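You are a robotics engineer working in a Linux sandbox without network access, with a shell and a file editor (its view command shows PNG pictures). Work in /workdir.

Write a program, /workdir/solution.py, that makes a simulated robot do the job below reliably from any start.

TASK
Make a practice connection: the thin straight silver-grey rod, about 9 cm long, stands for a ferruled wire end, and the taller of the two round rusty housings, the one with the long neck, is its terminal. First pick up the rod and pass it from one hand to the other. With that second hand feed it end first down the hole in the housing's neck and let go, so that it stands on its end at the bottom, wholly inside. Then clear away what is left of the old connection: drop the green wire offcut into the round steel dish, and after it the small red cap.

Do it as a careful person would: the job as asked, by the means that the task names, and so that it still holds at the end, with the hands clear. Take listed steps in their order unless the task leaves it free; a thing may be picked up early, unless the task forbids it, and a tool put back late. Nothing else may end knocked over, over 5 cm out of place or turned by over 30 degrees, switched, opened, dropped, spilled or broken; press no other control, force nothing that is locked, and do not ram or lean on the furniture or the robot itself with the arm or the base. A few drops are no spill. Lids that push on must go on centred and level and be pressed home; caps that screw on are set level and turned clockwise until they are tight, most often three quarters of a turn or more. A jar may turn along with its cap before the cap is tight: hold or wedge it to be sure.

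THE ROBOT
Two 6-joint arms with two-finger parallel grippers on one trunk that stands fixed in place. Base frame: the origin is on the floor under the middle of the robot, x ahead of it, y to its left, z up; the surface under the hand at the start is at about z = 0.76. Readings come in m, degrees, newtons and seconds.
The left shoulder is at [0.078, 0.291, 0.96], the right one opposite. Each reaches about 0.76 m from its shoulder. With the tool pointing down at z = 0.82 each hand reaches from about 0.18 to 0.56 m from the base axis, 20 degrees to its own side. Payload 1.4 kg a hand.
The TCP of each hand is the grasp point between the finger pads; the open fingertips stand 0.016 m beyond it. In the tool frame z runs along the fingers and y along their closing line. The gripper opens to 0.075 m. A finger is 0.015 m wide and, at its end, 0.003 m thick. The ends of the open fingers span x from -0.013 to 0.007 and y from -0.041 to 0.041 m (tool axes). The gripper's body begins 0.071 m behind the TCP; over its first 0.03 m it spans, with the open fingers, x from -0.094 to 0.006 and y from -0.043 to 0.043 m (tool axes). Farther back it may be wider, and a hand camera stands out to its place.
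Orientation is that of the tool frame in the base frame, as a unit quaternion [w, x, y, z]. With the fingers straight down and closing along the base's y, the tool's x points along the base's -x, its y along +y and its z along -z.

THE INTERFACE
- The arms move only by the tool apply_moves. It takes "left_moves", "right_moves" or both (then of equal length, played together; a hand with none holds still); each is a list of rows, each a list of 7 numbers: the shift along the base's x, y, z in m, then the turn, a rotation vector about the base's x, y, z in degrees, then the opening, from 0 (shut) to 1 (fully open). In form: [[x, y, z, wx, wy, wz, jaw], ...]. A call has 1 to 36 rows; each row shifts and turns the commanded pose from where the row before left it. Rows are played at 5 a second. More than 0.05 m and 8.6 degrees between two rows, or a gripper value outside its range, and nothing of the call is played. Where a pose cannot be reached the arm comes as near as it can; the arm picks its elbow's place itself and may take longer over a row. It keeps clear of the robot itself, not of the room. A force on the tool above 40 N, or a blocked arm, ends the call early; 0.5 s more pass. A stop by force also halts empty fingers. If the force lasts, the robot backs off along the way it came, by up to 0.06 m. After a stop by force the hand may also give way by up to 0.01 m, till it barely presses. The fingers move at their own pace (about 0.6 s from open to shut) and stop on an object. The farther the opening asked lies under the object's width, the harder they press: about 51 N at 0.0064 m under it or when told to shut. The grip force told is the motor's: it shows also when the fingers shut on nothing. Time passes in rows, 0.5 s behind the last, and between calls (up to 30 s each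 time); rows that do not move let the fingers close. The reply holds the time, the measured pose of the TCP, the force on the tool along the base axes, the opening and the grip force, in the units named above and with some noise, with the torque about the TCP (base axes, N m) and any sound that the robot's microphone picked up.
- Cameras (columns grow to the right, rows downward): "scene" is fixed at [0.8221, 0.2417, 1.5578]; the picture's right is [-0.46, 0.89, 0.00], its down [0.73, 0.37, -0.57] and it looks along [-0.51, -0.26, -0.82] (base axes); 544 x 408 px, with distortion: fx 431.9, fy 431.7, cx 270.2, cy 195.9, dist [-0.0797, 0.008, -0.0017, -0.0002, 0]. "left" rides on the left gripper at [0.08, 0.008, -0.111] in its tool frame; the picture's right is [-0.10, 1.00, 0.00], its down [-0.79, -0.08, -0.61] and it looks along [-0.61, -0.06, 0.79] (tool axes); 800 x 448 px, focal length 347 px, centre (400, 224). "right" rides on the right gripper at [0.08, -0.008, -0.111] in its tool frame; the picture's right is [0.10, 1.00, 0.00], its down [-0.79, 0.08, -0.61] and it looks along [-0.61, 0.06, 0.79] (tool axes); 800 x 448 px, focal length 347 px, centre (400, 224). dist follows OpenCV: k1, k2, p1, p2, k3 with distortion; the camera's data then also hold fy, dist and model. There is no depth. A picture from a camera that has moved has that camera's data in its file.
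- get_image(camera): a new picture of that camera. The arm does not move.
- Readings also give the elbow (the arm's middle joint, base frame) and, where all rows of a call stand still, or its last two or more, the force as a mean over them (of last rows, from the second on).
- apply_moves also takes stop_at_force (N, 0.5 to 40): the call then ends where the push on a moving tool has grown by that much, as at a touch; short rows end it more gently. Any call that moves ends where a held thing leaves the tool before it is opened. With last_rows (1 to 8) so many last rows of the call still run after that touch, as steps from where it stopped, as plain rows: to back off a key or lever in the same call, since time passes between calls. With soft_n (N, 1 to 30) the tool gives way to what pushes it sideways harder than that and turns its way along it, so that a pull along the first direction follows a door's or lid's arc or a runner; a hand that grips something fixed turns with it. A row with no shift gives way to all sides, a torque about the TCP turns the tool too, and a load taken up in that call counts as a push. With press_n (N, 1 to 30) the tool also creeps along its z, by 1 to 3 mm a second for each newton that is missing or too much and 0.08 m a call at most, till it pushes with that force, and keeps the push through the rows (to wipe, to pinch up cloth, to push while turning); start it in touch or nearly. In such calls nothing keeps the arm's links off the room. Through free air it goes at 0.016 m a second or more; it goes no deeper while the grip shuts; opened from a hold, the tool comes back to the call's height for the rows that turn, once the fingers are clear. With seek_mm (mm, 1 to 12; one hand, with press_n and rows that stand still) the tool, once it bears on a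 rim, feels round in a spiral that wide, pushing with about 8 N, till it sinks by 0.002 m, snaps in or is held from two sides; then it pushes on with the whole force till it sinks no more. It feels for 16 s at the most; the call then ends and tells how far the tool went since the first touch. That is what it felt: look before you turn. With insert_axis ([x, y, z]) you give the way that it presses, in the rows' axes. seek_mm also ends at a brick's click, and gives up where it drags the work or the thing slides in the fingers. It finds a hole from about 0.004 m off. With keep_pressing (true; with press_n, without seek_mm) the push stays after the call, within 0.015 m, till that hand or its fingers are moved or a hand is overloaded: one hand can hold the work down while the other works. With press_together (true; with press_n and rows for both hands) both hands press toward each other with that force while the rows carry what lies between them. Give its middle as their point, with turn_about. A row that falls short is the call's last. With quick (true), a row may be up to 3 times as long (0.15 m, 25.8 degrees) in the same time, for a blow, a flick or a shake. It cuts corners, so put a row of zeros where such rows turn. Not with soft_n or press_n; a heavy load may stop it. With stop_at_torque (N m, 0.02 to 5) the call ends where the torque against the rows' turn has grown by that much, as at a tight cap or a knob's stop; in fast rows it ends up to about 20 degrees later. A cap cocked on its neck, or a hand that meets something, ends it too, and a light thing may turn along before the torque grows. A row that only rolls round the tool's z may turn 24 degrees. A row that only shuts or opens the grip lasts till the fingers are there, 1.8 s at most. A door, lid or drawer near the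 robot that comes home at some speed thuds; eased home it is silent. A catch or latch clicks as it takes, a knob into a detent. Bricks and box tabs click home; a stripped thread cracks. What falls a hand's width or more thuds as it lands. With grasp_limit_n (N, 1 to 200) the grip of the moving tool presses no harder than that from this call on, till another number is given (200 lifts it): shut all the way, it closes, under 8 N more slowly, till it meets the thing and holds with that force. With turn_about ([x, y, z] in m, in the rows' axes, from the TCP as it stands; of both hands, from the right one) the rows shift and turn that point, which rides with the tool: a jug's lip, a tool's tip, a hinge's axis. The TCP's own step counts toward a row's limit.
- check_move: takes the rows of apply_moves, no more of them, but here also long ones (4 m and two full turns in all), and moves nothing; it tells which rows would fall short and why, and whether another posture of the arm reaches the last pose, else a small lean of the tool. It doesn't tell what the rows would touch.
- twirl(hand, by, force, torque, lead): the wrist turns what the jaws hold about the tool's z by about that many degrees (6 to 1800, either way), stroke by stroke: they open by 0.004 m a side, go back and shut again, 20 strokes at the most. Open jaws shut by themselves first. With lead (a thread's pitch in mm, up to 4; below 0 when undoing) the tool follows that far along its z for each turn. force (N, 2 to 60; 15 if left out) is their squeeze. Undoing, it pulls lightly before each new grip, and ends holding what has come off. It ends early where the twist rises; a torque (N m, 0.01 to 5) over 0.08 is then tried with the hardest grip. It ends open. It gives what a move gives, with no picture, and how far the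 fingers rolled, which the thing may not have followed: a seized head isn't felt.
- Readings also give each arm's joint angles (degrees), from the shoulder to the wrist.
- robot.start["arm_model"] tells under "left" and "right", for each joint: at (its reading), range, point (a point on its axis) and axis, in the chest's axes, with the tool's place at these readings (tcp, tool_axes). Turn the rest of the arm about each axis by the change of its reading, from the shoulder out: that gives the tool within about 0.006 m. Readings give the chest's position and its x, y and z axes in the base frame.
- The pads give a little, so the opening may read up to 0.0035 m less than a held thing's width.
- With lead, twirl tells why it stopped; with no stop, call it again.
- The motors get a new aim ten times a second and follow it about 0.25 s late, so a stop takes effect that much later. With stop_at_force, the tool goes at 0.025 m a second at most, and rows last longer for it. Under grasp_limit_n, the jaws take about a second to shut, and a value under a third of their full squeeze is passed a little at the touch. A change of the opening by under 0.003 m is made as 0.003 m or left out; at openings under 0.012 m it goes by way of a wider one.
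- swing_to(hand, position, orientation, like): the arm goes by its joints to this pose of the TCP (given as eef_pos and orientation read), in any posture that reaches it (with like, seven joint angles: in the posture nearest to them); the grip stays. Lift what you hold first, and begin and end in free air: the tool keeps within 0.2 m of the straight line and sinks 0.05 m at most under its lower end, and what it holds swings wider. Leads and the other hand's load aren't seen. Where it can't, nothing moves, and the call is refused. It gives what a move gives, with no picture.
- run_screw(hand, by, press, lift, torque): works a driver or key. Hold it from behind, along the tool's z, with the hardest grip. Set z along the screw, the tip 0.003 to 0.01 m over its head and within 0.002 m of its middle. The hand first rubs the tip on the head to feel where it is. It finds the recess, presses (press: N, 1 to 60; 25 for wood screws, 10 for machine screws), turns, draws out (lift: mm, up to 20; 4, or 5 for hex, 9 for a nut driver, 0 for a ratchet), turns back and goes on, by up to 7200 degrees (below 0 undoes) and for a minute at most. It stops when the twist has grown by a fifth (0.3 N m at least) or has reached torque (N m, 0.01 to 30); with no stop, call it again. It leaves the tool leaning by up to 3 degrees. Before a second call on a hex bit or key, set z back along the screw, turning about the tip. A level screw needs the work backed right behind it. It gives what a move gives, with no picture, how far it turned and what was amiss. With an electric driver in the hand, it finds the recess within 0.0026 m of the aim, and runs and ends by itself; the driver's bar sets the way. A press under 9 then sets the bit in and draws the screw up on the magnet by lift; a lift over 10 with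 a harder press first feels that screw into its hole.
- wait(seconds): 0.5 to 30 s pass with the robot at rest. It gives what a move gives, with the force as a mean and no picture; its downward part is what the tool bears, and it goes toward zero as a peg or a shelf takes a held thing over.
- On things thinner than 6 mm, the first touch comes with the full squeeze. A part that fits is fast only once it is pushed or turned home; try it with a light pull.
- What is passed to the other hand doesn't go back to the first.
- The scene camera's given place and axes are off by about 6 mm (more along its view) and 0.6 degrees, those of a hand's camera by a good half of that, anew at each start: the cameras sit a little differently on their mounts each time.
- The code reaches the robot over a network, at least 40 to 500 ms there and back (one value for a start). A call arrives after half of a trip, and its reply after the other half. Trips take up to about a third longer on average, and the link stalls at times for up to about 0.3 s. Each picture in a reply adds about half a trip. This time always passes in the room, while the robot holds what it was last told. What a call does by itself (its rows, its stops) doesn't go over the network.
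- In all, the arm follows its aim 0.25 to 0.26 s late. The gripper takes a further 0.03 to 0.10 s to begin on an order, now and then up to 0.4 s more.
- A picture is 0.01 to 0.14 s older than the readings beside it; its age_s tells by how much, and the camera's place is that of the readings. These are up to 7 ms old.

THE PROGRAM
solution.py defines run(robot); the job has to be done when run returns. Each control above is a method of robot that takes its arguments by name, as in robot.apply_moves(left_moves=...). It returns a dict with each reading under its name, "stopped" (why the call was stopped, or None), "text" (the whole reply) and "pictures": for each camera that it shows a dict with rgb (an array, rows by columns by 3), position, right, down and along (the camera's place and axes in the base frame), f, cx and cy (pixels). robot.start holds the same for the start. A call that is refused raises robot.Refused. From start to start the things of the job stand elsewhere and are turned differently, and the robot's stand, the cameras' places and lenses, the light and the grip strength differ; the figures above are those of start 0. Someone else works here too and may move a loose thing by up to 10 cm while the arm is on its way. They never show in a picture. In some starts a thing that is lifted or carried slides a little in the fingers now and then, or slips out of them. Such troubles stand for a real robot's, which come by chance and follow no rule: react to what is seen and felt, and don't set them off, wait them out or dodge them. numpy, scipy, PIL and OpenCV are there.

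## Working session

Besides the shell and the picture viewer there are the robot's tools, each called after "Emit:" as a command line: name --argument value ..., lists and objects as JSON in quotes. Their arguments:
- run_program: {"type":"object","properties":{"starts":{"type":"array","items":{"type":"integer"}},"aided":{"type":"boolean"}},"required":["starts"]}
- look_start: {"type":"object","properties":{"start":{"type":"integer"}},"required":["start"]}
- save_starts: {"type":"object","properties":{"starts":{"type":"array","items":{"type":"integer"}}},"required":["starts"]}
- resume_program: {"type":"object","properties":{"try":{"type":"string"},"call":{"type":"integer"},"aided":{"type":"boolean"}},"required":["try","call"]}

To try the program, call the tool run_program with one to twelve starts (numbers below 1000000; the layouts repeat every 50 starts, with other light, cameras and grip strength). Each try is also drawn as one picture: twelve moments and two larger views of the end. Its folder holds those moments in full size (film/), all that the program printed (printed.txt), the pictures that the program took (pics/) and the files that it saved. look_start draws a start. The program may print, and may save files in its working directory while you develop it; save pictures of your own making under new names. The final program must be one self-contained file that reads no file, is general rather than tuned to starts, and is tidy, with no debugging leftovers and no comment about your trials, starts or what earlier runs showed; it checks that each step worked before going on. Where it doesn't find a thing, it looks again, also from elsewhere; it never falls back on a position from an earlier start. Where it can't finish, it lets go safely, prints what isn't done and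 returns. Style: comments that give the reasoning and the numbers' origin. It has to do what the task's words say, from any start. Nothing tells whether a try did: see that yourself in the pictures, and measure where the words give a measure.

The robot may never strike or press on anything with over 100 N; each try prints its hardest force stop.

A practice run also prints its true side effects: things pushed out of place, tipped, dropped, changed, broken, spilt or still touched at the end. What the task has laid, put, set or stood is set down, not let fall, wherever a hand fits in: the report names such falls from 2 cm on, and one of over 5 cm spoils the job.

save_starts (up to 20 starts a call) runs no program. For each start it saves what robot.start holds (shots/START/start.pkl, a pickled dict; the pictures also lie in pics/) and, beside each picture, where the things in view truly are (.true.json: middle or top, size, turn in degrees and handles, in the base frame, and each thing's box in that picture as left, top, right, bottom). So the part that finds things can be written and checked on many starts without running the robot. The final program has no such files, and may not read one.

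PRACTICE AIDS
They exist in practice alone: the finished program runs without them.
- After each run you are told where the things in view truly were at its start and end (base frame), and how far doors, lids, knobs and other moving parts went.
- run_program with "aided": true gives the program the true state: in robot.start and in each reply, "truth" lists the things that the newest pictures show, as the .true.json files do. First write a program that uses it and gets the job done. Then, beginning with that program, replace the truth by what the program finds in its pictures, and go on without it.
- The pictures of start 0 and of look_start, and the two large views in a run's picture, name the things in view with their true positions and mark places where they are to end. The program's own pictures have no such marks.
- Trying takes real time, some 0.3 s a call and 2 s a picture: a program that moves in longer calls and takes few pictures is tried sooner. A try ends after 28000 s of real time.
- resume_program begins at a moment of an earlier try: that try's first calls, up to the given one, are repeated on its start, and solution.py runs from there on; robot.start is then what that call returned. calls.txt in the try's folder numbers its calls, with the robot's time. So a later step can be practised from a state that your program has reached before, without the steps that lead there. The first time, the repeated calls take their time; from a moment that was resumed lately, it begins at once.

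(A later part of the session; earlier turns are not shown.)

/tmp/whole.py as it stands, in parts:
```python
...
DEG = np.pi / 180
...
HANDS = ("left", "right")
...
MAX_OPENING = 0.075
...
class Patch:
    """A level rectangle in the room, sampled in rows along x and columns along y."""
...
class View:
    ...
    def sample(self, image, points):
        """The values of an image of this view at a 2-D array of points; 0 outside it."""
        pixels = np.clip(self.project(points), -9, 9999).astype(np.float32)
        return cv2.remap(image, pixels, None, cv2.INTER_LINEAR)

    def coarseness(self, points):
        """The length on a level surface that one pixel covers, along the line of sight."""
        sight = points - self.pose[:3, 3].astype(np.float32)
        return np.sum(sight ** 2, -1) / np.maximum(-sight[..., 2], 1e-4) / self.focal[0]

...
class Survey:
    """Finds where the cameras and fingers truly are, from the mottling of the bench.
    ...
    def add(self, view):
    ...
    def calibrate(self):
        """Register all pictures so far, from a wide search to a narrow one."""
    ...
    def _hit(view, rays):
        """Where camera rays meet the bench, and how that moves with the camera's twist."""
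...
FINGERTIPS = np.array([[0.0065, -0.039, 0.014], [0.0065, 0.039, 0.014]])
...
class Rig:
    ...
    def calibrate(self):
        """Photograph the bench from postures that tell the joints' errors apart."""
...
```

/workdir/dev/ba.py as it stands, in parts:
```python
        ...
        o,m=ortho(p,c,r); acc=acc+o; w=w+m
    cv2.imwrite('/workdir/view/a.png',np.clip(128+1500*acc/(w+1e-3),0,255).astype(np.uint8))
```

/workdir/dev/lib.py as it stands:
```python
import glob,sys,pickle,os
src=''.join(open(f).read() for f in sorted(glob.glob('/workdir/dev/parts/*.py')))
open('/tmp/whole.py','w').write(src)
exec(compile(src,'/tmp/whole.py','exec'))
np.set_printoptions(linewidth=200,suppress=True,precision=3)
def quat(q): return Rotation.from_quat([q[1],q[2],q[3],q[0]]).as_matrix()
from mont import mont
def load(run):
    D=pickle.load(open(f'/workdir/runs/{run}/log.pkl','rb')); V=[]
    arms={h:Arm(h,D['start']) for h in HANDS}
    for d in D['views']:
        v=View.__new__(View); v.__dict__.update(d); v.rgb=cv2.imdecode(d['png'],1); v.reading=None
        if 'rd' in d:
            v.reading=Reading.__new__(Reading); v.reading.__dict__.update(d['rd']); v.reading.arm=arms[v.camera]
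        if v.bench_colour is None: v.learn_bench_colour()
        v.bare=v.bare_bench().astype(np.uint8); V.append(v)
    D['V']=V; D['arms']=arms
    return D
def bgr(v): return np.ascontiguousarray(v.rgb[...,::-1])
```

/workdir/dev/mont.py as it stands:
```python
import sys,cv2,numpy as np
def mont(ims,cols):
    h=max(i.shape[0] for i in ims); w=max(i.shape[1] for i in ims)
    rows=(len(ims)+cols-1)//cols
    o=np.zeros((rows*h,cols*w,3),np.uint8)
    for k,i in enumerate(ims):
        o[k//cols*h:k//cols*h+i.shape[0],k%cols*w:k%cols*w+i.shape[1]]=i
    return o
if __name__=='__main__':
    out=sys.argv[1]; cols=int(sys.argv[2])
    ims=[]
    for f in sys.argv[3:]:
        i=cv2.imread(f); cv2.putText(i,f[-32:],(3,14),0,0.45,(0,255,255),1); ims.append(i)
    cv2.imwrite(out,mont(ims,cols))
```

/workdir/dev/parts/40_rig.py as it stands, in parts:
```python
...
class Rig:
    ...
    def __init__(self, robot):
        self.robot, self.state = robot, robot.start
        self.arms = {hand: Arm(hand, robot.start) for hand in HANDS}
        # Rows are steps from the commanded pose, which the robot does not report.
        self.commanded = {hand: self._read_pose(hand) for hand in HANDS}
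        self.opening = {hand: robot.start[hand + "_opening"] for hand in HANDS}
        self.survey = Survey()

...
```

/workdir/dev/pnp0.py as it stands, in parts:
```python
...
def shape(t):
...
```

Emit:
run_program --starts '[1,5,7,9,13,16,18,19,20,25,28,29]' --aided true

```text
start 1: the program ran to its end; ended at 80 s after 38 calls; force stops 0; side effects: none; picture: runs/006_start1/film.png
truly, at the start (base frame, m): welding rod stub middle [0.368, -0.095, 0.762], turned 54.0 degrees; tall housing bush top [0.56, 0.0, 0.76], turned -115.0 degrees; green wire offcut middle [0.621, 0.151, 0.762], turned -179.0 degrees; steel parts dish middle [0.379, 0.103, 0.781], turned 178.0 degrees; red thread cap middle [0.437, -0.093, 0.768], turned 93.0 degrees; nut middle [0.359, 0.104, 0.778], turned 178.0 degrees; nut middle [0.42, 0.122, 0.778], turned 178.0 degrees; slatted gate leaf middle [0.364, -0.691, 1.186], turned to 0.0 degrees (shut 0.0, open 170.0); lattice gate middle [0.476, -0.636, 1.183], turned to 0.0 degrees (shut 32.0, open -35.0); tall bearing housing middle [0.56, 0.0, 0.819], turned -90.0 degrees; swarf crumb middle [0.615, -0.509, 0.762], turned 10.0 degrees; rusty wire offcut middle [0.611, -0.535, 0.761], turned -112.0 degrees
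truly, at the end (base frame, m): welding rod stub middle [0.368, -0.095, 0.762], turned 54.0 degrees; tall housing bush top [0.56, 0.0, 0.76], turned -115.0 degrees; green wire offcut middle [0.621, 0.151, 0.762], turned -179.0 degrees; steel parts dish middle [0.379, 0.103, 0.781], turned 178.0 degrees; red thread cap middle [0.437, -0.093, 0.768], turned 93.0 degrees; nut middle [0.359, 0.104, 0.778], turned 178.0 degrees; nut middle [0.42, 0.122, 0.778], turned 178.0 degrees; lattice gate middle [0.476, -0.636, 1.183], turned to 0.0 degrees (shut 32.0, open -35.0); slatted gate leaf middle [0.364, -0.691, 1.186], turned to 0.0 degrees (shut 0.0, open 170.0); yellow cold chisel middle [0.621, -0.185, 0.771], turned 62.0 degrees
truly, parts that move: slatted gate leaf turns from 0 (shut) to 170 (open) degrees: 0 at the start, 0 to 0 on the way, 0 at the end; lattice gate turns from 32 (shut) to -35 (open) degrees: 0 at the start, 0 to 0 on the way, 0 at the end
left [-1.3   0.41  0.81  0.93 -0.5   0.36  0.   -0.02 -0.03  0.4   0.45  0.01 -0.18  0.    0.    0.05  0.24  0.05] [ 0.2138 -0.1795 -0.017 ] [-1.1973 -0.4543  0.6349] True
right [ 0.72 -0.3   0.13 -2.17 -0.55  2.85  0.   -0.01  0.12  0.44  0.44  0.01 -0.16 -0.    0.    0.05  0.2   0.06] [-0.1662 -0.1405  0.028 ] [-0.2367 -0.4541 -2.2127] True
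[real s 82 pictures 15 ]

start 5: the program crashed; ended at 0 s after 1 calls; force stops 0; side effects: none; picture: runs/006_start5/film.png
truly, at the start (base frame, m): welding rod stub middle [0.593, -0.099, 0.762], turned 89.0 degrees; tall housing bush top [0.61, 0.05, 0.76], turned -115.0 degrees; green wire offcut middle [0.575, 0.175, 0.762], turned -170.0 degrees; steel parts dish middle [0.434, 0.155, 0.781], turned -173.0 degrees; red thread cap middle [0.367, -0.004, 0.768], turned 9.0 degrees; nut middle [0.414, 0.152, 0.778], turned -173.0 degrees; nut middle [0.471, 0.18, 0.778], turned -173.0 degrees; slatted gate leaf middle [0.414, -0.641, 1.186], turned to 0.0 degrees (shut 0.0, open 170.0); lattice gate middle [0.527, -0.586, 1.183], turned to 0.0 degrees (shut 32.0, open -35.0); tall bearing housing middle [0.61, 0.05, 0.819], turned -90.0 degrees; rusty wire offcut middle [0.661, -0.485, 0.761], turned -112.0 degrees; swarf crumb middle [0.665, -0.459, 0.762], turned 10.0 degrees
truly, at the end (base frame, m): welding rod stub middle [0.593, -0.099, 0.762], turned 89.0 degrees; tall housing bush top [0.61, 0.05, 0.76], turned -115.0 degrees; green wire offcut middle [0.575, 0.175, 0.762], turned -170.0 degrees; steel parts dish middle [0.434, 0.155, 0.781], turned -173.0 degrees; red thread cap middle [0.367, -0.004, 0.768], turned 9.0 degrees; nut middle [0.414, 0.152, 0.778], turned -173.0 degrees; nut middle [0.471, 0.18, 0.778], turned -173.0 degrees; slatted gate leaf middle [0.414, -0.641, 1.186], turned to 0.0 degrees (shut 0.0, open 170.0); lattice gate middle [0.527, -0.586, 1.183], turned to 0.0 degrees (shut 32.0, open -35.0); tall bearing housing middle [0.61, 0.05, 0.819], turned -90.0 degrees; rusty wire offcut middle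 [0.661, -0.485, 0.761], turned -112.0 degrees; swarf crumb middle [0.665, -0.459, 0.762], turned 10.0 degrees
truly, parts that move: slatted gate leaf turns from 0 (shut) to 170 (open) degrees: 0 at the start, 0 to 0 on the way, 0 at the end; lattice gate turns from 32 (shut) to -35 (open) degrees: 0 at the start, 0 to 0 on the way, 0 at the end
   [refused 0 apply_moves 1.0013333333333334 is not a number from 0 to 1 ]
[real s 0 pictures 3 ]
Traceback (most recent call last):
  File "solution.py", line 680, in run
    try: _run(Rec(robot))
         ~~~~^^^^^^^^^^^^
  File "solution.py", line 643, in run
    rig=Rig(robot); rig.calibrate(); S=rig.survey
                    ~~~~~~~~~~~~~^^
  File "solution.py", line 618, in calibrate
    self.swing(hand, self.parking(hand))
    ~~~~~~~~~~^^^^^^^^^^^^^^^^^^^^^^^^^^
  File "solution.py", line 604, in swing
    self.follow(hand, self.joint_path(hand, self.tool(hand), goal))
    ~~~~~~~~~~~^^^^^^^^^^^^^^^^^^^^^^^^^^^^^^^^^^^^^^^^^^^^^^^^^^^^
  File "solution.py", line 571, in follow
    self._play(hand, poses)
    ~~~~~~~~~~^^^^^^^^^^^^^
  File "solution.py", line 540, in _play
    self.state = self.robot.apply_moves(**{hand + "_moves": rows[first:first + 36]}, **options)
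                 ~~~~~~~~~~~~~~~~~~~~~~^^^^^^^^^^^^^^^^^^^^^^^^^^^^^^^^^^^^^^^^^^^^^^^^^^^^^^^^
  File "solution.py", line 665, in f
    try: o = getattr(s._r, n)(**k)
             ~~~~~~~~~~~~~~~~^^^^^
Refused: 1.0013333333333334 is not a number from 0 to 1

start 7: the program ran to its end; ended at 69 s after 38 calls; force stops 0; side effects: none; picture: runs/006_start7/film.png
truly, at the start (base frame, m): welding rod stub middle [0.441, -0.157, 0.762], turned -38.0 degrees; green wire offcut middle [0.538, 0.221, 0.762], turned 94.0 degrees; steel parts dish middle [0.375, 0.168, 0.781], turned 81.0 degrees; red thread cap middle [0.401, 0.019, 0.768], turned -29.0 degrees; nut middle [0.378, 0.188, 0.778], turned 81.0 degrees; nut middle [0.389, 0.125, 0.778], turned 81.0 degrees; slatted gate leaf middle [0.364, -0.641, 1.186], turned to 0.0 degrees (shut 0.0, open 170.0); lattice gate middle [0.477, -0.586, 1.183], turned to 0.0 degrees (shut 32.0, open -35.0); tall bearing housing middle [0.56, 0.05, 0.819], turned -90.0 degrees; rusty wire offcut middle [0.611, -0.485, 0.761], turned -112.0 degrees; swarf crumb middle [0.615, -0.459, 0.762], turned 10.0 degrees; rusty wire offcut middle [0.628, -0.514, 0.761], turned -134.0 degrees; steel wire offcut middle [0.646, -0.473, 0.761], turned -167.0 degrees; rusty wire offcut middle [0.658, -0.479, 0.761], turned -146.0 degrees
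truly, at the end (base frame, m): welding rod stub middle [0.441, -0.157, 0.762], turned -38.0 degrees; tall housing bush top [0.56, 0.05, 0.76], turned -115.0 degrees; green wire offcut middle [0.538, 0.221, 0.762], turned 94.0 degrees; steel parts dish middle [0.375, 0.168, 0.781], turned 81.0 degrees; red thread cap middle [0.401, 0.019, 0.768], turned -29.0 degrees; nut middle [0.378, 0.188, 0.778], turned 81.0 degrees; nut middle [0.389, 0.125, 0.778], turned 81.0 degrees; slatted gate leaf middle [0.364, -0.641, 1.186], turned to 0.0 degrees (shut 0.0, open 170.0); lattice gate middle [0.477, -0.586, 1.183], turned to 0.0 degrees (shut 32.0, open -35.0); short bearing housing middle [0.605, 0.461, 0.794], turned -43.0 degrees; swarf crumb middle [0.615, -0.459, 0.762], turned 10.0 degrees
truly, parts that move: slatted gate leaf turns from 0 (shut) to 170 (open) degrees: 0 at the start, 0 to 0 on the way, 0 at the end; lattice gate turns from 32 (shut) to -35 (open) degrees: 0 at the start, 0 to 0 on the way, 0 at the end
left [ 0.07  0.11 -0.25  0.7   0.87  0.98  0.    0.03 -0.02  0.39  0.43  0.   -0.16  0.   -0.    0.06  0.09  0.02] [0.1544 0.3399 0.2458] [ 2.0445 -2.3449 -1.7126] True
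right [ 0.83 -0.05 -0.29 -0.68  1.78 -1.66  0.    0.01  0.04  0.4   0.41  0.01 -0.17 -0.   -0.    0.02  0.07  0.03] [ 0.039  -0.0907 -0.0024] [2.0753 1.2152 2.8154] True
[real s 74 pictures 15 ]

start 9: the program ran to its end; ended at 80 s after 38 calls; force stops 0; side effects: none; picture: runs/006_start9/film.png
truly, at the start (base frame, m): welding rod stub middle [0.448, -0.217, 0.762], turned 26.0 degrees; green wire offcut middle [0.578, 0.186, 0.762], turned -17.0 degrees; steel parts dish middle [0.409, 0.082, 0.781], turned -140.0 degrees; red thread cap middle [0.37, -0.06, 0.768], turned 109.0 degrees; nut middle [0.394, 0.069, 0.778], turned -140.0 degrees; nut middle [0.427, 0.123, 0.778], turned -140.0 degrees; tall bearing housing middle [0.61, -0.05, 0.819], turned -90.0 degrees; yellow cold chisel middle [0.671, -0.235, 0.771], turned 62.0 degrees
truly, at the end (base frame, m): welding rod stub middle [0.448, -0.217, 0.762], turned 26.0 degrees; tall housing bush top [0.61, -0.05, 0.76], turned -115.0 degrees; green wire offcut middle [0.578, 0.186, 0.762], turned -17.0 degrees; steel parts dish middle [0.409, 0.082, 0.781], turned -140.0 degrees; red thread cap middle [0.37, -0.06, 0.768], turned 109.0 degrees; nut middle [0.427, 0.123, 0.778], turned -140.0 degrees; nut middle [0.394, 0.069, 0.778], turned -140.0 degrees; short bearing housing middle [0.655, 0.361, 0.794], turned -43.0 degrees
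left [ 0.76 -0.16  0.06  0.27  1.24  2.2   0.    0.02  0.05  0.37  0.44  0.   -0.17 -0.    0.    0.06  0.15  0.02] [ 0.3451 -0.2523  0.0476] [-1.2846 -5.7742  3.434 ] True
right [-0.17  0.51 -0.19  1.23  0.93 -1.22  0.   -0.01  0.02  0.44  0.4   0.   -0.17  0.   -0.    0.03  0.04  0.02] [-0.2847  0.0438  0.2759] [ 0.6274  4.8265 -4.5024] True
[real s 79 pictures 15 ]

start 13: the program ran to its end; ended at 70 s after 38 calls; force stops 0; side effects: none; picture: runs/006_start13/film.png
truly, at the start (base frame, m): welding rod stub middle [0.362, -0.253, 0.762], turned 131.0 degrees; green wire offcut middle [0.555, 0.089, 0.762], turned -178.0 degrees; steel parts dish middle [0.363, 0.021, 0.781], turned -152.0 degrees; red thread cap middle [0.307, -0.116, 0.768], turned 17.0 degrees; nut middle [0.345, 0.011, 0.778], turned -152.0 degrees; nut middle [0.389, 0.057, 0.778], turned -152.0 degrees; tall bearing housing middle [0.56, -0.05, 0.819], turned -90.0 degrees; yellow cold chisel middle [0.621, -0.235, 0.771], turned 62.0 degrees
truly, at the end (base frame, m): welding rod stub middle [0.362, -0.253, 0.762], turned 131.0 degrees; tall housing bush top [0.56, -0.05, 0.76], turned -115.0 degrees; green wire offcut middle [0.555, 0.089, 0.762], turned -178.0 degrees; steel parts dish middle [0.363, 0.021, 0.781], turned -152.0 degrees; red thread cap middle [0.307, -0.116, 0.768], turned 17.0 degrees; nut middle [0.389, 0.057, 0.778], turned -152.0 degrees; short bearing housing middle [0.605, 0.361, 0.794], turned -43.0 degrees; nut middle [0.345, 0.011, 0.778], turned -152.0 degrees; yellow cold chisel middle [0.621, -0.235, 0.771], turned 62.0 degrees; lattice gate middle [0.476, -0.686, 1.183], turned to 0.0 degrees (shut 32.0, open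 -35.0); slatted gate leaf middle [0.364, -0.741, 1.186], turned to 0.0 degrees (shut 0.0, open 170.0)
truly, parts that move: lattice gate turns from 32 (shut) to -35 (open) degrees: 0 at the start, 0 to 0 on the way, 0 at the end; slatted gate leaf turns from 0 (shut) to 170 (open) degrees: 0 at the start, 0 to 0 on the way, 0 at the end
left [ 0.04 -0.11  0.42 -0.13  1.11  3.87  0.    0.    0.    0.39  0.39  0.01 -0.16 -0.    0.   -0.03  0.    0.05] [-0.0836  0.07   -0.0411] [-2.1852  0.0781  1.6398] True
right [ 0.57 -0.08 -0.12 -1.01  0.89  0.76  0.   -0.    0.08  0.39  0.42  0.01 -0.17 -0.   -0.    0.04  0.08  0.05] [-0.002  -0.0504 -0.236 ] [ 1.2005  0.3181 -4.8565] True
[real s 70 pictures 15 ]

start 16: the program ran to its end; ended at 71 s after 38 calls; force stops 0; side effects: none; picture: runs/006_start16/film.png
truly, at the start (base frame, m): welding rod stub middle [0.459, -0.287, 0.762], turned -167.0 degrees; tall housing bush top [0.56, -0.05, 0.76], turned -115.0 degrees; green wire offcut middle [0.472, 0.093, 0.762], turned 134.0 degrees; steel parts dish middle [0.33, 0.078, 0.781], turned -82.0 degrees; red thread cap middle [0.365, -0.158, 0.768], turned -123.0 degrees; nut middle [0.305, 0.115, 0.778], turned -82.0 degrees; nut middle [0.333, 0.058, 0.778], turned -82.0 degrees; slatted gate leaf middle [0.364, -0.741, 1.186], turned to 0.0 degrees (shut 0.0, open 170.0); lattice gate middle [0.476, -0.686, 1.183], turned to 0.0 degrees (shut 32.0, open -35.0); tall bearing housing middle [0.56, -0.05, 0.819], turned -90.0 degrees
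truly, at the end (base frame, m): welding rod stub middle [0.459, -0.287, 0.762], turned -167.0 degrees; tall housing bush top [0.56, -0.05, 0.76], turned -115.0 degrees; green wire offcut middle [0.472, 0.093, 0.762], turned 134.0 degrees; steel parts dish middle [0.33, 0.078, 0.781], turned -82.0 degrees; red thread cap middle [0.365, -0.158, 0.768], turned -123.0 degrees; nut middle [0.305, 0.115, 0.778], turned -82.0 degrees; nut middle [0.333, 0.058, 0.778], turned -82.0 degrees; short bearing housing middle [0.605, 0.361, 0.794], turned -43.0 degrees; yellow cold chisel middle [0.621, -0.235, 0.771], turned 62.0 degrees; lattice gate middle [0.476, -0.686, 1.183], turned to 0.0 degrees (shut 32.0, open -35.0); slatted gate leaf middle [0.364, -0.741, 1.186], turned to 0.0 degrees (shut 0.0, open 170.0)
truly, parts that move: slatted gate leaf turns from 0 (shut) to 170 (open) degrees: 0 at the start, 0 to 0 on the way, 0 at the end; lattice gate turns from 32 (shut) to -35 (open) degrees: 0 at the start, 0 to 0 on the way, 0 at the end
left [-3.52  0.92 -0.18  3.56  0.03 -1.42  0.    0.   -0.01  0.38  0.44 -0.   -0.17  0.   -0.    0.07  0.24 -0.  ] [ 0.2125 -0.1876  0.0292] [-0.1096 -1.0134  4.2186] True
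right [ 3.19 -0.66 -0.34 -5.4   0.05  1.65  0.    0.08  0.09  0.43  0.43  0.01 -0.16 -0.   -0.    0.01  0.21  0.05] [0.0619 0.1606 0.2913] [ 0.0451 -0.5766  3.663 ] True
[real s 72 pictures 15 ]

start 18: the program crashed; ended at 0 s after 1 calls; force stops 0; side effects: none; picture: runs/006_start18/film.png
truly, at the start (base frame, m): welding rod stub middle [0.469, -0.171, 0.762], turned 81.0 degrees; green wire offcut middle [0.674, 0.23, 0.762], turned 168.0 degrees; steel parts dish middle [0.45, 0.1, 0.781], turned -90.0 degrees; red thread cap middle [0.493, -0.047, 0.768], turned -63.0 degrees; nut middle [0.43, 0.14, 0.778], turned -90.0 degrees; nut middle [0.45, 0.08, 0.778], turned -90.0 degrees; slatted gate leaf middle [0.414, -0.691, 1.186], turned to 0.0 degrees (shut 0.0, open 170.0); lattice gate middle [0.527, -0.636, 1.183], turned to 0.0 degrees (shut 32.0, open -35.0); tall bearing housing middle [0.61, 0.0, 0.819], turned -90.0 degrees
truly, at the end (base frame, m): welding rod stub middle [0.469, -0.171, 0.762], turned 81.0 degrees; green wire offcut middle [0.674, 0.23, 0.762], turned 168.0 degrees; steel parts dish middle [0.45, 0.1, 0.781], turned -90.0 degrees; red thread cap middle [0.493, -0.047, 0.768], turned -63.0 degrees; nut middle [0.43, 0.14, 0.778], turned -90.0 degrees; nut middle [0.45, 0.08, 0.778], turned -90.0 degrees; slatted gate leaf middle [0.414, -0.691, 1.186], turned to 0.0 degrees (shut 0.0, open 170.0); lattice gate middle [0.527, -0.636, 1.183], turned to 0.0 degrees (shut 32.0, open -35.0); tall bearing housing middle [0.61, 0.0, 0.819], turned -90.0 degrees
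truly, parts that move: slatted gate leaf turns from 0 (shut) to 170 (open) degrees: 0 at the start, 0 to 0 on the way, 0 at the end; lattice gate turns from 32 (shut) to -35 (open) degrees: 0 at the start, 0 to 0 on the way, 0 at the end
   [refused 0 apply_moves 1.0013333333333334 is not a number from 0 to 1 ]
[real s 0 pictures 3 ]
Traceback (most recent call last):
  File "solution.py", line 680, in run
    try: _run(Rec(robot))
         ~~~~^^^^^^^^^^^^
  File "solution.py", line 643, in run
    rig=Rig(robot); rig.calibrate(); S=rig.survey
                    ~~~~~~~~~~~~~^^
  File "solution.py", line 618, in calibrate
    self.swing(hand, self.parking(hand))
    ~~~~~~~~~~^^^^^^^^^^^^^^^^^^^^^^^^^^
  File "solution.py", line 604, in swing
    self.follow(hand, self.joint_path(hand, self.tool(hand), goal))
    ~~~~~~~~~~~^^^^^^^^^^^^^^^^^^^^^^^^^^^^^^^^^^^^^^^^^^^^^^^^^^^^
  File "solution.py", line 571, in follow
    self._play(hand, poses)
    ~~~~~~~~~~^^^^^^^^^^^^^
  File "solution.py", line 540, in _play
    self.state = self.robot.apply_moves(**{hand + "_moves": rows[first:first + 36]}, **options)
                 ~~~~~~~~~~~~~~~~~~~~~~^^^^^^^^^^^^^^^^^^^^^^^^^^^^^^^^^^^^^^^^^^^^^^^^^^^^^^^^
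  File "solution.py", line 665, in f
    try: o = getattr(s._r, n)(**k)
             ~~~~~~~~~~~~~~~~^^^^^
Refused: 1.0013333333333334 is not a number from 0 to 1

start 19: the program crashed; ended at 0 s after 1 calls; force stops 0; side effects: none; picture: runs/006_start19/film.png
truly, at the start (base frame, m): welding rod stub middle [0.377, -0.111, 0.762], turned -154.0 degrees; tall housing bush top [0.56, 0.0, 0.76], turned -115.0 degrees; green wire offcut middle [0.63, 0.134, 0.762], turned 176.0 degrees; steel parts dish middle [0.371, 0.11, 0.781], turned 160.0 degrees; red thread cap middle [0.447, -0.068, 0.768], turned 10.0 degrees; nut middle [0.352, 0.117, 0.778], turned 160.0 degrees; nut middle [0.415, 0.115, 0.778], turned 160.0 degrees; tall bearing housing middle [0.56, 0.0, 0.819], turned -90.0 degrees; yellow cold chisel middle [0.621, -0.185, 0.771], turned 62.0 degrees
truly, at the end (base frame, m): welding rod stub middle [0.377, -0.111, 0.762], turned -154.0 degrees; tall housing bush top [0.56, 0.0, 0.76], turned -115.0 degrees; green wire offcut middle [0.63, 0.134, 0.762], turned 176.0 degrees; steel parts dish middle [0.371, 0.11, 0.781], turned 160.0 degrees; red thread cap middle [0.447, -0.068, 0.768], turned 10.0 degrees; nut middle [0.352, 0.117, 0.778], turned 160.0 degrees; nut middle [0.415, 0.115, 0.778], turned 160.0 degrees; tall bearing housing middle [0.56, 0.0, 0.819], turned -90.0 degrees; yellow cold chisel middle [0.621, -0.185, 0.771], turned 62.0 degrees
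   [refused 0 apply_moves 1.0013333333333334 is not a number from 0 to 1 ]
[real s 0 pictures 3 ]
Traceback (most recent call last):
  File "solution.py", line 680, in run
    try: _run(Rec(robot))
         ~~~~^^^^^^^^^^^^
  File "solution.py", line 643, in run
    rig=Rig(robot); rig.calibrate(); S=rig.survey
                    ~~~~~~~~~~~~~^^
  File "solution.py", line 618, in calibrate
    self.swing(hand, self.parking(hand))
    ~~~~~~~~~~^^^^^^^^^^^^^^^^^^^^^^^^^^
  File "solution.py", line 604, in swing
    self.follow(hand, self.joint_path(hand, self.tool(hand), goal))
    ~~~~~~~~~~~^^^^^^^^^^^^^^^^^^^^^^^^^^^^^^^^^^^^^^^^^^^^^^^^^^^^
  File "solution.py", line 571, in follow
    self._play(hand, poses)
    ~~~~~~~~~~^^^^^^^^^^^^^
  File "solution.py", line 540, in _play
    self.state = self.robot.apply_moves(**{hand + "_moves": rows[first:first + 36]}, **options)
                 ~~~~~~~~~~~~~~~~~~~~~~^^^^^^^^^^^^^^^^^^^^^^^^^^^^^^^^^^^^^^^^^^^^^^^^^^^^^^^^
  File "solution.py", line 665, in f
    try: o = getattr(s._r, n)(**k)
             ~~~~~~~~~~~~~~~~^^^^^
Refused: 1.0013333333333334 is not a number from 0 to 1

start 20: the program ran to its end; ended at 80 s after 38 calls; force stops 0; side effects: none; picture: runs/006_start20/film.png
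truly, at the start (base frame, m): welding rod stub middle [0.448, -0.091, 0.762], turned -156.0 degrees; green wire offcut middle [0.529, 0.181, 0.762], turned 157.0 degrees; steel parts dish middle [0.38, 0.13, 0.781], turned -20.0 degrees; red thread cap middle [0.314, -0.048, 0.768], turned 37.0 degrees; nut middle [0.336, 0.125, 0.778], turned -20.0 degrees; nut middle [0.399, 0.123, 0.778], turned -20.0 degrees; tall bearing housing middle [0.56, 0.05, 0.819], turned -90.0 degrees; yellow cold chisel middle [0.621, -0.135, 0.771], turned 62.0 degrees
truly, at the end (base frame, m): welding rod stub middle [0.448, -0.091, 0.762], turned -156.0 degrees; tall housing bush top [0.56, 0.05, 0.76], turned -115.0 degrees; green wire offcut middle [0.529, 0.181, 0.762], turned 157.0 degrees; steel parts dish middle [0.38, 0.13, 0.781], turned -20.0 degrees; red thread cap middle [0.314, -0.048, 0.768], turned 37.0 degrees; nut middle [0.336, 0.125, 0.778], turned -20.0 degrees; nut middle [0.399, 0.123, 0.778], turned -20.0 degrees; slatted gate leaf middle [0.364, -0.641, 1.186], turned to 0.0 degrees (shut 0.0, open 170.0); lattice gate middle [0.476, -0.586, 1.183], turned to 0.0 degrees (shut 32.0, open -35.0); swarf crumb middle [0.615, -0.459, 0.762], turned 10.0 degrees
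truly, parts that move: slatted gate leaf turns from 0 (shut) to 170 (open) degrees: 0 at the start, 0 to 0 on the way, 0 at the end; lattice gate turns from 32 (shut) to -35 (open) degrees: 0 at the start, 0 to 0 on the way, 0 at the end
left [-0.02 -0.4   0.26 -0.63  0.85 -0.41  0.    0.05  0.    0.36  0.43  0.01 -0.17 -0.    0.    0.02  0.14  0.03] [ 0.3588 -0.1644 -0.1343] [-1.4956 -2.3014  5.5179] True
right [-0.73  0.18  0.08 -0.42 -1.85  1.42  0.    0.01 -0.03  0.42  0.42  0.01 -0.16  0.    0.    0.03  0.11  0.04] [ 0.5083 -0.1584 -0.0164] [ 0.6247  2.3486 -5.4722] True
[real s 83 pictures 15 ]

start 25: the program ran to its end; ended at 72 s after 38 calls; force stops 0; side effects: none; picture: runs/006_start25/film.png
truly, at the start (base frame, m): welding rod stub middle [0.502, -0.079, 0.762], turned 15.0 degrees; green wire offcut middle [0.472, 0.3, 0.762], turned 20.0 degrees; steel parts dish middle [0.348, 0.132, 0.781], turned -178.0 degrees; red thread cap middle [0.387, -0.012, 0.768], turned -63.0 degrees; nut middle [0.328, 0.131, 0.778], turned -178.0 degrees; nut middle [0.387, 0.154, 0.778], turned -178.0 degrees; slatted gate leaf middle [0.364, -0.641, 1.186], turned to 0.0 degrees (shut 0.0, open 170.0); lattice gate middle [0.476, -0.586, 1.183], turned to 0.0 degrees (shut 32.0, open -35.0); tall bearing housing middle [0.56, 0.05, 0.819], turned -90.0 degrees; swarf crumb middle [0.615, -0.459, 0.762], turned 10.0 degrees; rusty wire offcut middle [0.611, -0.485, 0.761], turned -112.0 degrees; rusty wire offcut middle [0.628, -0.514, 0.761], turned -134.0 degrees; short bearing housing middle [0.605, 0.461, 0.794], turned -43.0 degrees; steel wire offcut middle [0.646, -0.473, 0.761], turned -167.0 degrees; rusty wire offcut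 middle [0.658, -0.479, 0.761], turned -146.0 degrees
truly, at the end (base frame, m): welding rod stub middle [0.502, -0.079, 0.762], turned 15.0 degrees; tall housing bush top [0.56, 0.05, 0.76], turned -115.0 degrees; green wire offcut middle [0.472, 0.3, 0.762], turned 20.0 degrees; steel parts dish middle [0.348, 0.132, 0.781], turned -178.0 degrees; red thread cap middle [0.387, -0.012, 0.768], turned -63.0 degrees; nut middle [0.328, 0.131, 0.778], turned -178.0 degrees; nut middle [0.387, 0.154, 0.778], turned -178.0 degrees; slatted gate leaf middle [0.364, -0.641, 1.186], turned to 0.0 degrees (shut 0.0, open 170.0); lattice gate middle [0.476, -0.586, 1.183], turned to 0.0 degrees (shut 32.0, open -35.0); short bearing housing middle [0.605, 0.461, 0.794], turned -43.0 degrees; swarf crumb middle [0.615, -0.459, 0.762], turned 10.0 degrees
truly, parts that move: slatted gate leaf turns from 0 (shut) to 170 (open) degrees: 0 at the start, 0 to 0 on the way, 0 at the end; lattice gate turns from 32 (shut) to -35 (open) degrees: 0 at the start, 0 to 0 on the way, 0 at the end
left [-0.12 -0.27 -0.22 -2.27 -2.2   0.02  0.    0.04  0.07  0.39  0.41 -0.   -0.15 -0.   -0.   -0.04  0.05 -0.01] [-0.1057  0.1529  0.1768] [3.1785 0.3641 1.0649] True
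right [-1.73  0.04  0.11  0.01 -1.56  2.01  0.    0.01  0.1   0.43  0.41  0.01 -0.17  0.    0.    0.06  0.13  0.04] [ 0.0471  0.1501 -0.3695] [ 2.2514 -1.4111  0.8496] True
[real s 72 pictures 15 ]

start 28: the program crashed; ended at 0 s after 1 calls; force stops 0; side effects: none; picture: runs/006_start28/film.png
truly, at the start (base frame, m): welding rod stub middle [0.566, -0.204, 0.762], turned -64.0 degrees; green wire offcut middle [0.653, 0.272, 0.762], turned 88.0 degrees; steel parts dish middle [0.422, 0.147, 0.781], turned -22.0 degrees; red thread cap middle [0.497, -0.013, 0.768], turned -99.0 degrees; nut middle [0.377, 0.143, 0.778], turned -22.0 degrees; nut middle [0.441, 0.14, 0.778], turned -22.0 degrees; slatted gate leaf middle [0.414, -0.641, 1.186], turned to 0.0 degrees (shut 0.0, open 170.0); lattice gate middle [0.527, -0.586, 1.183], turned to 0.0 degrees (shut 32.0, open -35.0); tall bearing housing middle [0.61, 0.05, 0.819], turned -90.0 degrees
truly, at the end (base frame, m): welding rod stub middle [0.566, -0.204, 0.762], turned -64.0 degrees; green wire offcut middle [0.653, 0.272, 0.762], turned 88.0 degrees; steel parts dish middle [0.422, 0.147, 0.781], turned -22.0 degrees; red thread cap middle [0.497, -0.013, 0.768], turned -99.0 degrees; nut middle [0.377, 0.143, 0.778], turned -22.0 degrees; nut middle [0.441, 0.14, 0.778], turned -22.0 degrees; slatted gate leaf middle [0.414, -0.641, 1.186], turned to 0.0 degrees (shut 0.0, open 170.0); lattice gate middle [0.527, -0.586, 1.183], turned to 0.0 degrees (shut 32.0, open -35.0); tall bearing housing middle [0.61, 0.05, 0.819], turned -90.0 degrees
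truly, parts that move: slatted gate leaf turns from 0 (shut) to 170 (open) degrees: 0 at the start, 0 to 0 on the way, 0 at the end; lattice gate turns from 32 (shut) to -35 (open) degrees: 0 at the start, 0 to 0 on the way, 0 at the end
   [refused 0 apply_moves 1.0013333333333334 is not a number from 0 to 1 ]
[real s 0 pictures 3 ]
Traceback (most recent call last):
  File "solution.py", line 680, in run
    try: _run(Rec(robot))
         ~~~~^^^^^^^^^^^^
  File "solution.py", line 643, in run
    rig=Rig(robot); rig.calibrate(); S=rig.survey
                    ~~~~~~~~~~~~~^^
  File "solution.py", line 618, in calibrate
    self.swing(hand, self.parking(hand))
    ~~~~~~~~~~^^^^^^^^^^^^^^^^^^^^^^^^^^
  File "solution.py", line 604, in swing
    self.follow(hand, self.joint_path(hand, self.tool(hand), goal))
    ~~~~~~~~~~~^^^^^^^^^^^^^^^^^^^^^^^^^^^^^^^^^^^^^^^^^^^^^^^^^^^^
  File "solution.py", line 571, in follow
    self._play(hand, poses)
    ~~~~~~~~~~^^^^^^^^^^^^^
  File "solution.py", line 540, in _play
    self.state = self.robot.apply_moves(**{hand + "_moves": rows[first:first + 36]}, **options)
                 ~~~~~~~~~~~~~~~~~~~~~~^^^^^^^^^^^^^^^^^^^^^^^^^^^^^^^^^^^^^^^^^^^^^^^^^^^^^^^^
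  File "solution.py", line 665, in f
    try: o = getattr(s._r, n)(**k)
             ~~~~~~~~~~~~~~~~^^^^^
Refused: 1.0013333333333334 is not a number from 0 to 1

start 29: the program ran to its end; ended at 70 s after 38 calls; force stops 0; side effects: none; picture: runs/006_start29/film.png
truly, at the start (base frame, m): welding rod stub middle [0.534, -0.186, 0.762], turned -101.0 degrees; green wire offcut middle [0.571, 0.278, 0.762], turned 17.0 degrees; steel parts dish middle [0.396, 0.176, 0.781], turned -98.0 degrees; red thread cap middle [0.361, 0.03, 0.768], turned -6.0 degrees; nut middle [0.393, 0.156, 0.778], turned -98.0 degrees; nut middle [0.382, 0.218, 0.778], turned -98.0 degrees; slatted gate leaf middle [0.364, -0.641, 1.186], turned to 0.0 degrees (shut 0.0, open 170.0); lattice gate middle [0.476, -0.586, 1.183], turned to 0.0 degrees (shut 32.0, open -35.0); tall bearing housing middle [0.56, 0.05, 0.819], turned -90.0 degrees; swarf crumb middle [0.615, -0.459, 0.762], turned 10.0 degrees; rusty wire offcut middle [0.611, -0.485, 0.761], turned -112.0 degrees; rusty wire offcut middle [0.628, -0.514, 0.761], turned -134.0 degrees; steel wire offcut middle [0.646, -0.473, 0.761], turned -167.0 degrees; rusty wire offcut middle [0.658, -0.479, 0.761], turned -146.0 degrees
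truly, at the end (base frame, m): welding rod stub middle [0.534, -0.186, 0.762], turned -101.0 degrees; tall housing bush top [0.56, 0.05, 0.76], turned -115.0 degrees; green wire offcut middle [0.571, 0.278, 0.762], turned 17.0 degrees; steel parts dish middle [0.396, 0.176, 0.781], turned -98.0 degrees; red thread cap middle [0.361, 0.03, 0.768], turned -6.0 degrees; nut middle [0.382, 0.218, 0.778], turned -98.0 degrees; nut middle [0.393, 0.156, 0.778], turned -98.0 degrees; slatted gate leaf middle [0.364, -0.641, 1.186], turned to 0.0 degrees (shut 0.0, open 170.0); lattice gate middle [0.476, -0.586, 1.183], turned to 0.0 degrees (shut 32.0, open -35.0); short bearing housing middle [0.605, 0.461, 0.794], turned -43.0 degrees; swarf crumb middle [0.615, -0.459, 0.762], turned 10.0 degrees; rusty wire offcut middle [0.611, -0.485, 0.761], turned -112.0 degrees
truly, parts that move: slatted gate leaf turns from 0 (shut) to 170 (open) degrees: 0 at the start, 0 to 0 on the way, 0 at the end; lattice gate turns from 32 (shut) to -35 (open) degrees: 0 at the start, 0 to 0 on the way, 0 at the end
left [ 0.81 -0.7   0.48 -0.94 -0.88  0.23  0.    0.03  0.07  0.39  0.37  0.01 -0.15 -0.    0.   -0.01 -0.08  0.02] [-0.3606  0.1013 -0.0098] [0.7282 2.1095 8.6274] True
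right [-1.72  0.16  0.12  1.79 -1.51 -3.23  0.   -0.01  0.13  0.44  0.43 -0.   -0.16  0.    0.    0.03  0.15 -0.01] [-0.0674 -0.0147 -0.3297] [-1.4747 -1.839  -2.0952] True
[real s 71 pictures 15 ]
```

```bash
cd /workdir
python3 - <<'E'
p='dev/parts/40_rig.py'; s=open(p).read()
s=s.replace('''self.opening = {hand: robot.start[hand + "_opening"] for hand in HANDS}''','''self.opening = dict.fromkeys(HANDS, MAX_OPENING)''')
open(p,'w').write(s)
E
cat >> dev/lib.py <<'E'
import json
def truths(s):
    th={}
    for c in ['scene','left','right']:
        for t in json.load(open(f'/workdir/shots/{s%50}/pics/000_{c}.true.json'))['things']:
            for k,n in (('rod','welding'),('wire','green wire'),('dish','parts dish'),('cap','red thread'),('housing','tall bearing')):
                if n in t['name']: th.setdefault(k,t)
    return th
TOURS=['005_start0']+[f'006_start{s}' for s in (1,7,9,13,16,20,25,29)]
E
cat > /tmp/a.py <<'E'
import sys; sys.path.insert(0,'/workdir/dev'); from lib import *
ims=[]
for r in TOURS:
    D=load(r); V=D['V'][:14]; T=truths(int(r.split('start')[1]))
    for name,z in(('cap',.776),('housing',.878),('rod',.762),('wire',.762)):
        c=T[name]['centre']
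        P=Patch((c[0]-.05,c[0]+.05,c[1]-.05,c[1]+.05),z,.0008)
        sc=[(np.mean(v.sample(np.ones(v.rgb.shape[:2],np.float32),P.points))/np.mean(v.coarseness(P.points)),i) for i,v in enumerate(V[:14])]
        for _,i in sorted(sc,reverse=True)[:2]+[(0,3)]:
            im=V[i].sample(bgr(V[i]),P.points); n=im.shape[0]//2
            cv2.drawMarker(im,(n,n),(0,255,0),cv2.MARKER_CROSS,9); cv2.putText(im,f'{r[9:]}:{i}',(3,12),0,.4,(0,255,255)); ims.append(im)
cv2.imwrite('view/a.png',mont(ims,12))
E
python3 /tmp/a.py
```

```text
(no output)
```

View /workdir/view/a.png

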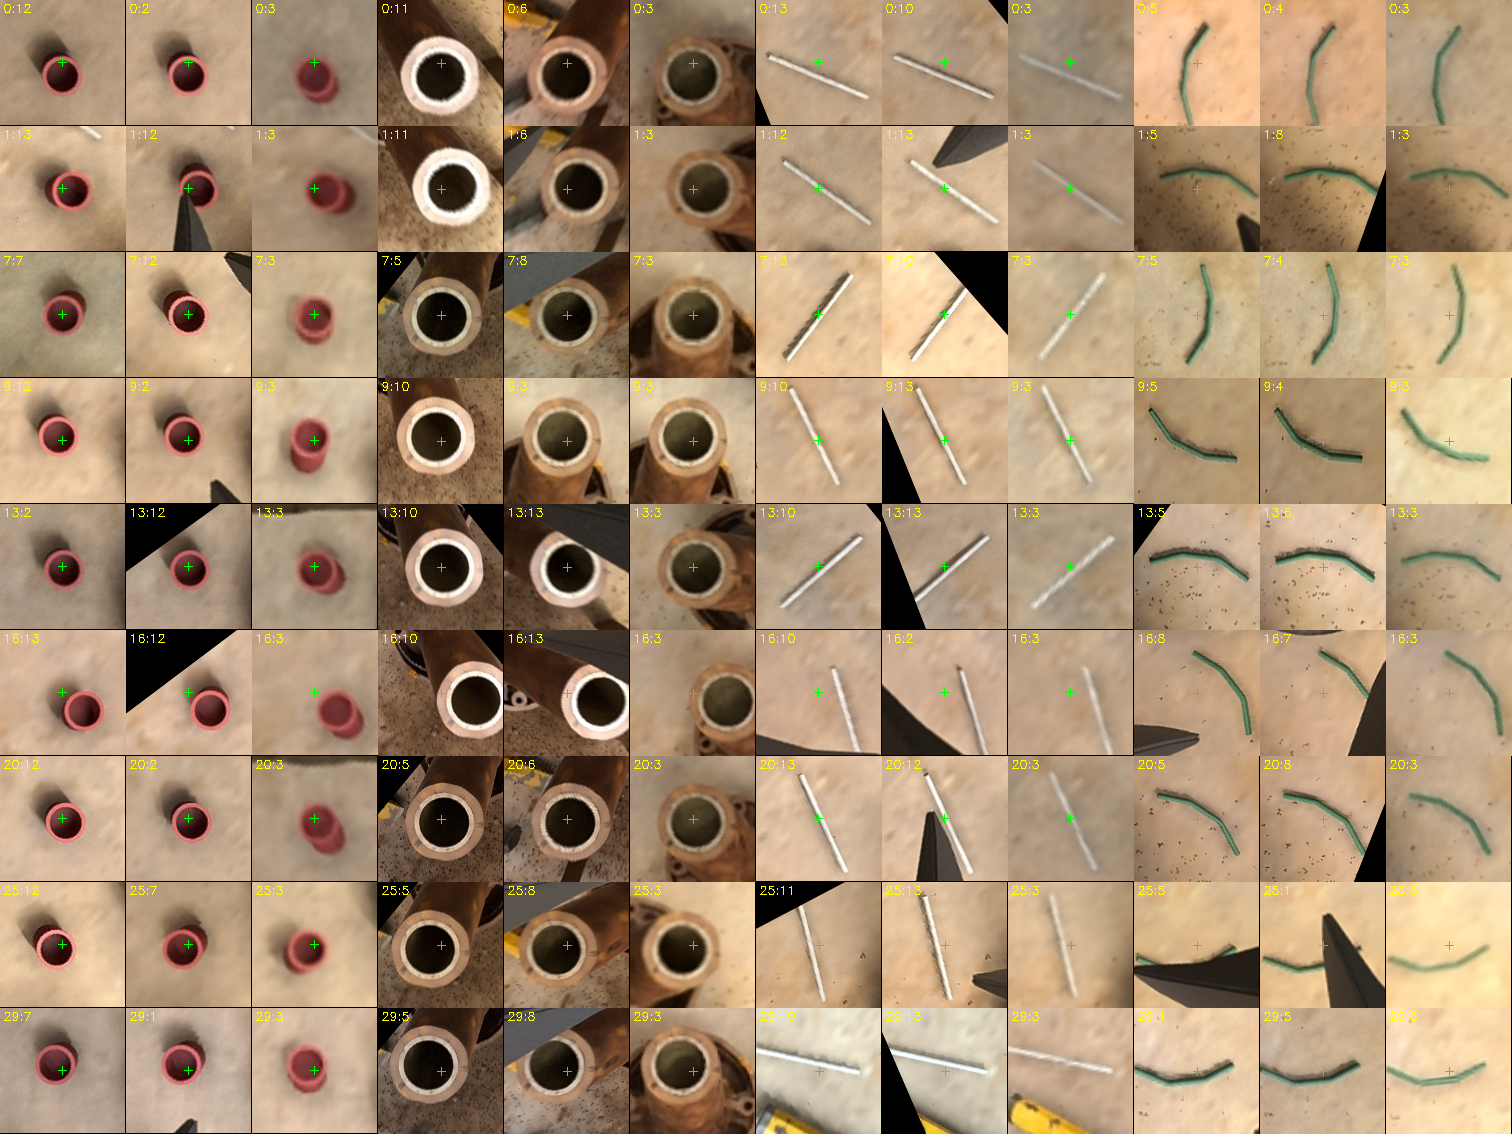

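```bash
cd /workdir; cat > /tmp/b.py <<'E'
import sys,time; sys.path.insert(0,'/workdir/dev'); from lib import *
def redo(D,n=14):
    S=Survey()
    for v in D['V'][:n]:
        v.bench_colour=None; S.add(v)
    for h,i in(('left',4),('right',9)):
        if h in D['tips']: S.fingertips[h]=(D['V'][i],FINGERTIPS,D['tips'][h])
    S.calibrate(); return S
if __name__=='__main__':
  for r in TOURS:
    D=load(r); x=D['x']; print(r,'scene',x[48:51]/DEG,x[51:54]*1e3)
    S=redo(D)
    res=np.concatenate([S._hit(a,ra)[0]-S._hit(b,rb)[0] for a,b,ra,rb in S.matches]); n=np.linalg.norm(res,axis=1)
    z=(S.x-S.mean)/S.spread
    print('   n',len(n),'med',np.median(n)*1e3,'chi2 arms',(z[:36]**2).sum().round(1),'mounts',(z[36:48]**2).sum().round(1),'scene',(z[48:54]**2).sum().round(1),'slack',(z[54:]**2).sum().round(1), 'max slack',abs(z[54:]).max().round(1))
E
python3 /tmp/b.py
```

```text
005_start0 scene [-0.296  0.697  0.124] [-3.64   6.688 -2.138]
   n 7881 med 0.3213148163873535 chi2 arms 4.0 mounts 10.4 scene 4.3 slack 19.2 max slack 1.4
006_start1 scene [ 0.302  0.112 -0.942] [12.074 -0.444 -0.5  ]
   n 6215 med 0.3125606338578329 chi2 arms 8.3 mounts 1.9 scene 8.7 slack 37.9 max slack 2.0
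006_start7 scene [-0.159  0.588 -0.241] [  3.948  -3.354 -12.147]
   n 6772 med 0.2858882372961616 chi2 arms 3.7 mounts 6.3 scene 4.2 slack 14.7 max slack 1.3
006_start9 scene [-0.348 -0.051 -0.066] [ -6.739   2.012 -13.707]
   n 6498 med 0.25931564222101366 chi2 arms 4.0 mounts 19.6 scene 4.8 slack 25.6 max slack 1.9
006_start13 scene [-0.018 -0.07  -0.3  ] [0.599 1.008 2.81 ]
   n 6717 med 0.2464816498399163 chi2 arms 4.3 mounts 3.8 scene 0.4 slack 16.6 max slack 1.2
006_start16 scene [ 0.241 -2.313 -2.547] [ 42.973  11.099 -13.754]
   n 6515 med 0.2619268008275593 chi2 arms 20.5 mounts 4.0 scene 111.8 slack 93.9 max slack 3.9
006_start20 scene [ 0.512  0.543 -0.351] [-1.123  1.734 -7.4  ]
   n 6807 med 0.27442095066215044 chi2 arms 4.3 mounts 11.0 scene 3.1 slack 29.7 max slack 1.7
006_start25 scene [0.17  0.625 0.796] [-10.703   6.967  -2.888]
   n 6346 med 0.21388733548602681 chi2 arms 5.4 mounts 6.4 scene 9.2 slack 48.4 max slack 3.5
006_start29 scene [0.062 1.063 1.261] [-12.995  -7.814  -9.54 ]
   n 7226 med 0.23674627935368345 chi2 arms 6.3 mounts 9.7 scene 18.1 slack 40.0 max slack 3.4
```

```bash
cd /workdir
cat > /tmp/a.py <<'E'
import sys; sys.path.insert(0,'/workdir/dev'); from lib import *
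ims=[]
for r,i in (('006_start1',3),('006_start9',3),('006_start25',3),('006_start1',4),('006_start1',6),('006_start29',6)):
    v=load(r)['V'][i]; im=bgr(v); 
    if im.shape[1]<600: im=cv2.resize(im,None,fx=1.1,fy=1.1)
    ims.append(im)
ims=[ims[k] for k in (0,3,1,4,2,5)]
cv2.imwrite('view/a.png',mont(ims,2))
E
python3 /tmp/a.py
```

```text
(no output)
```

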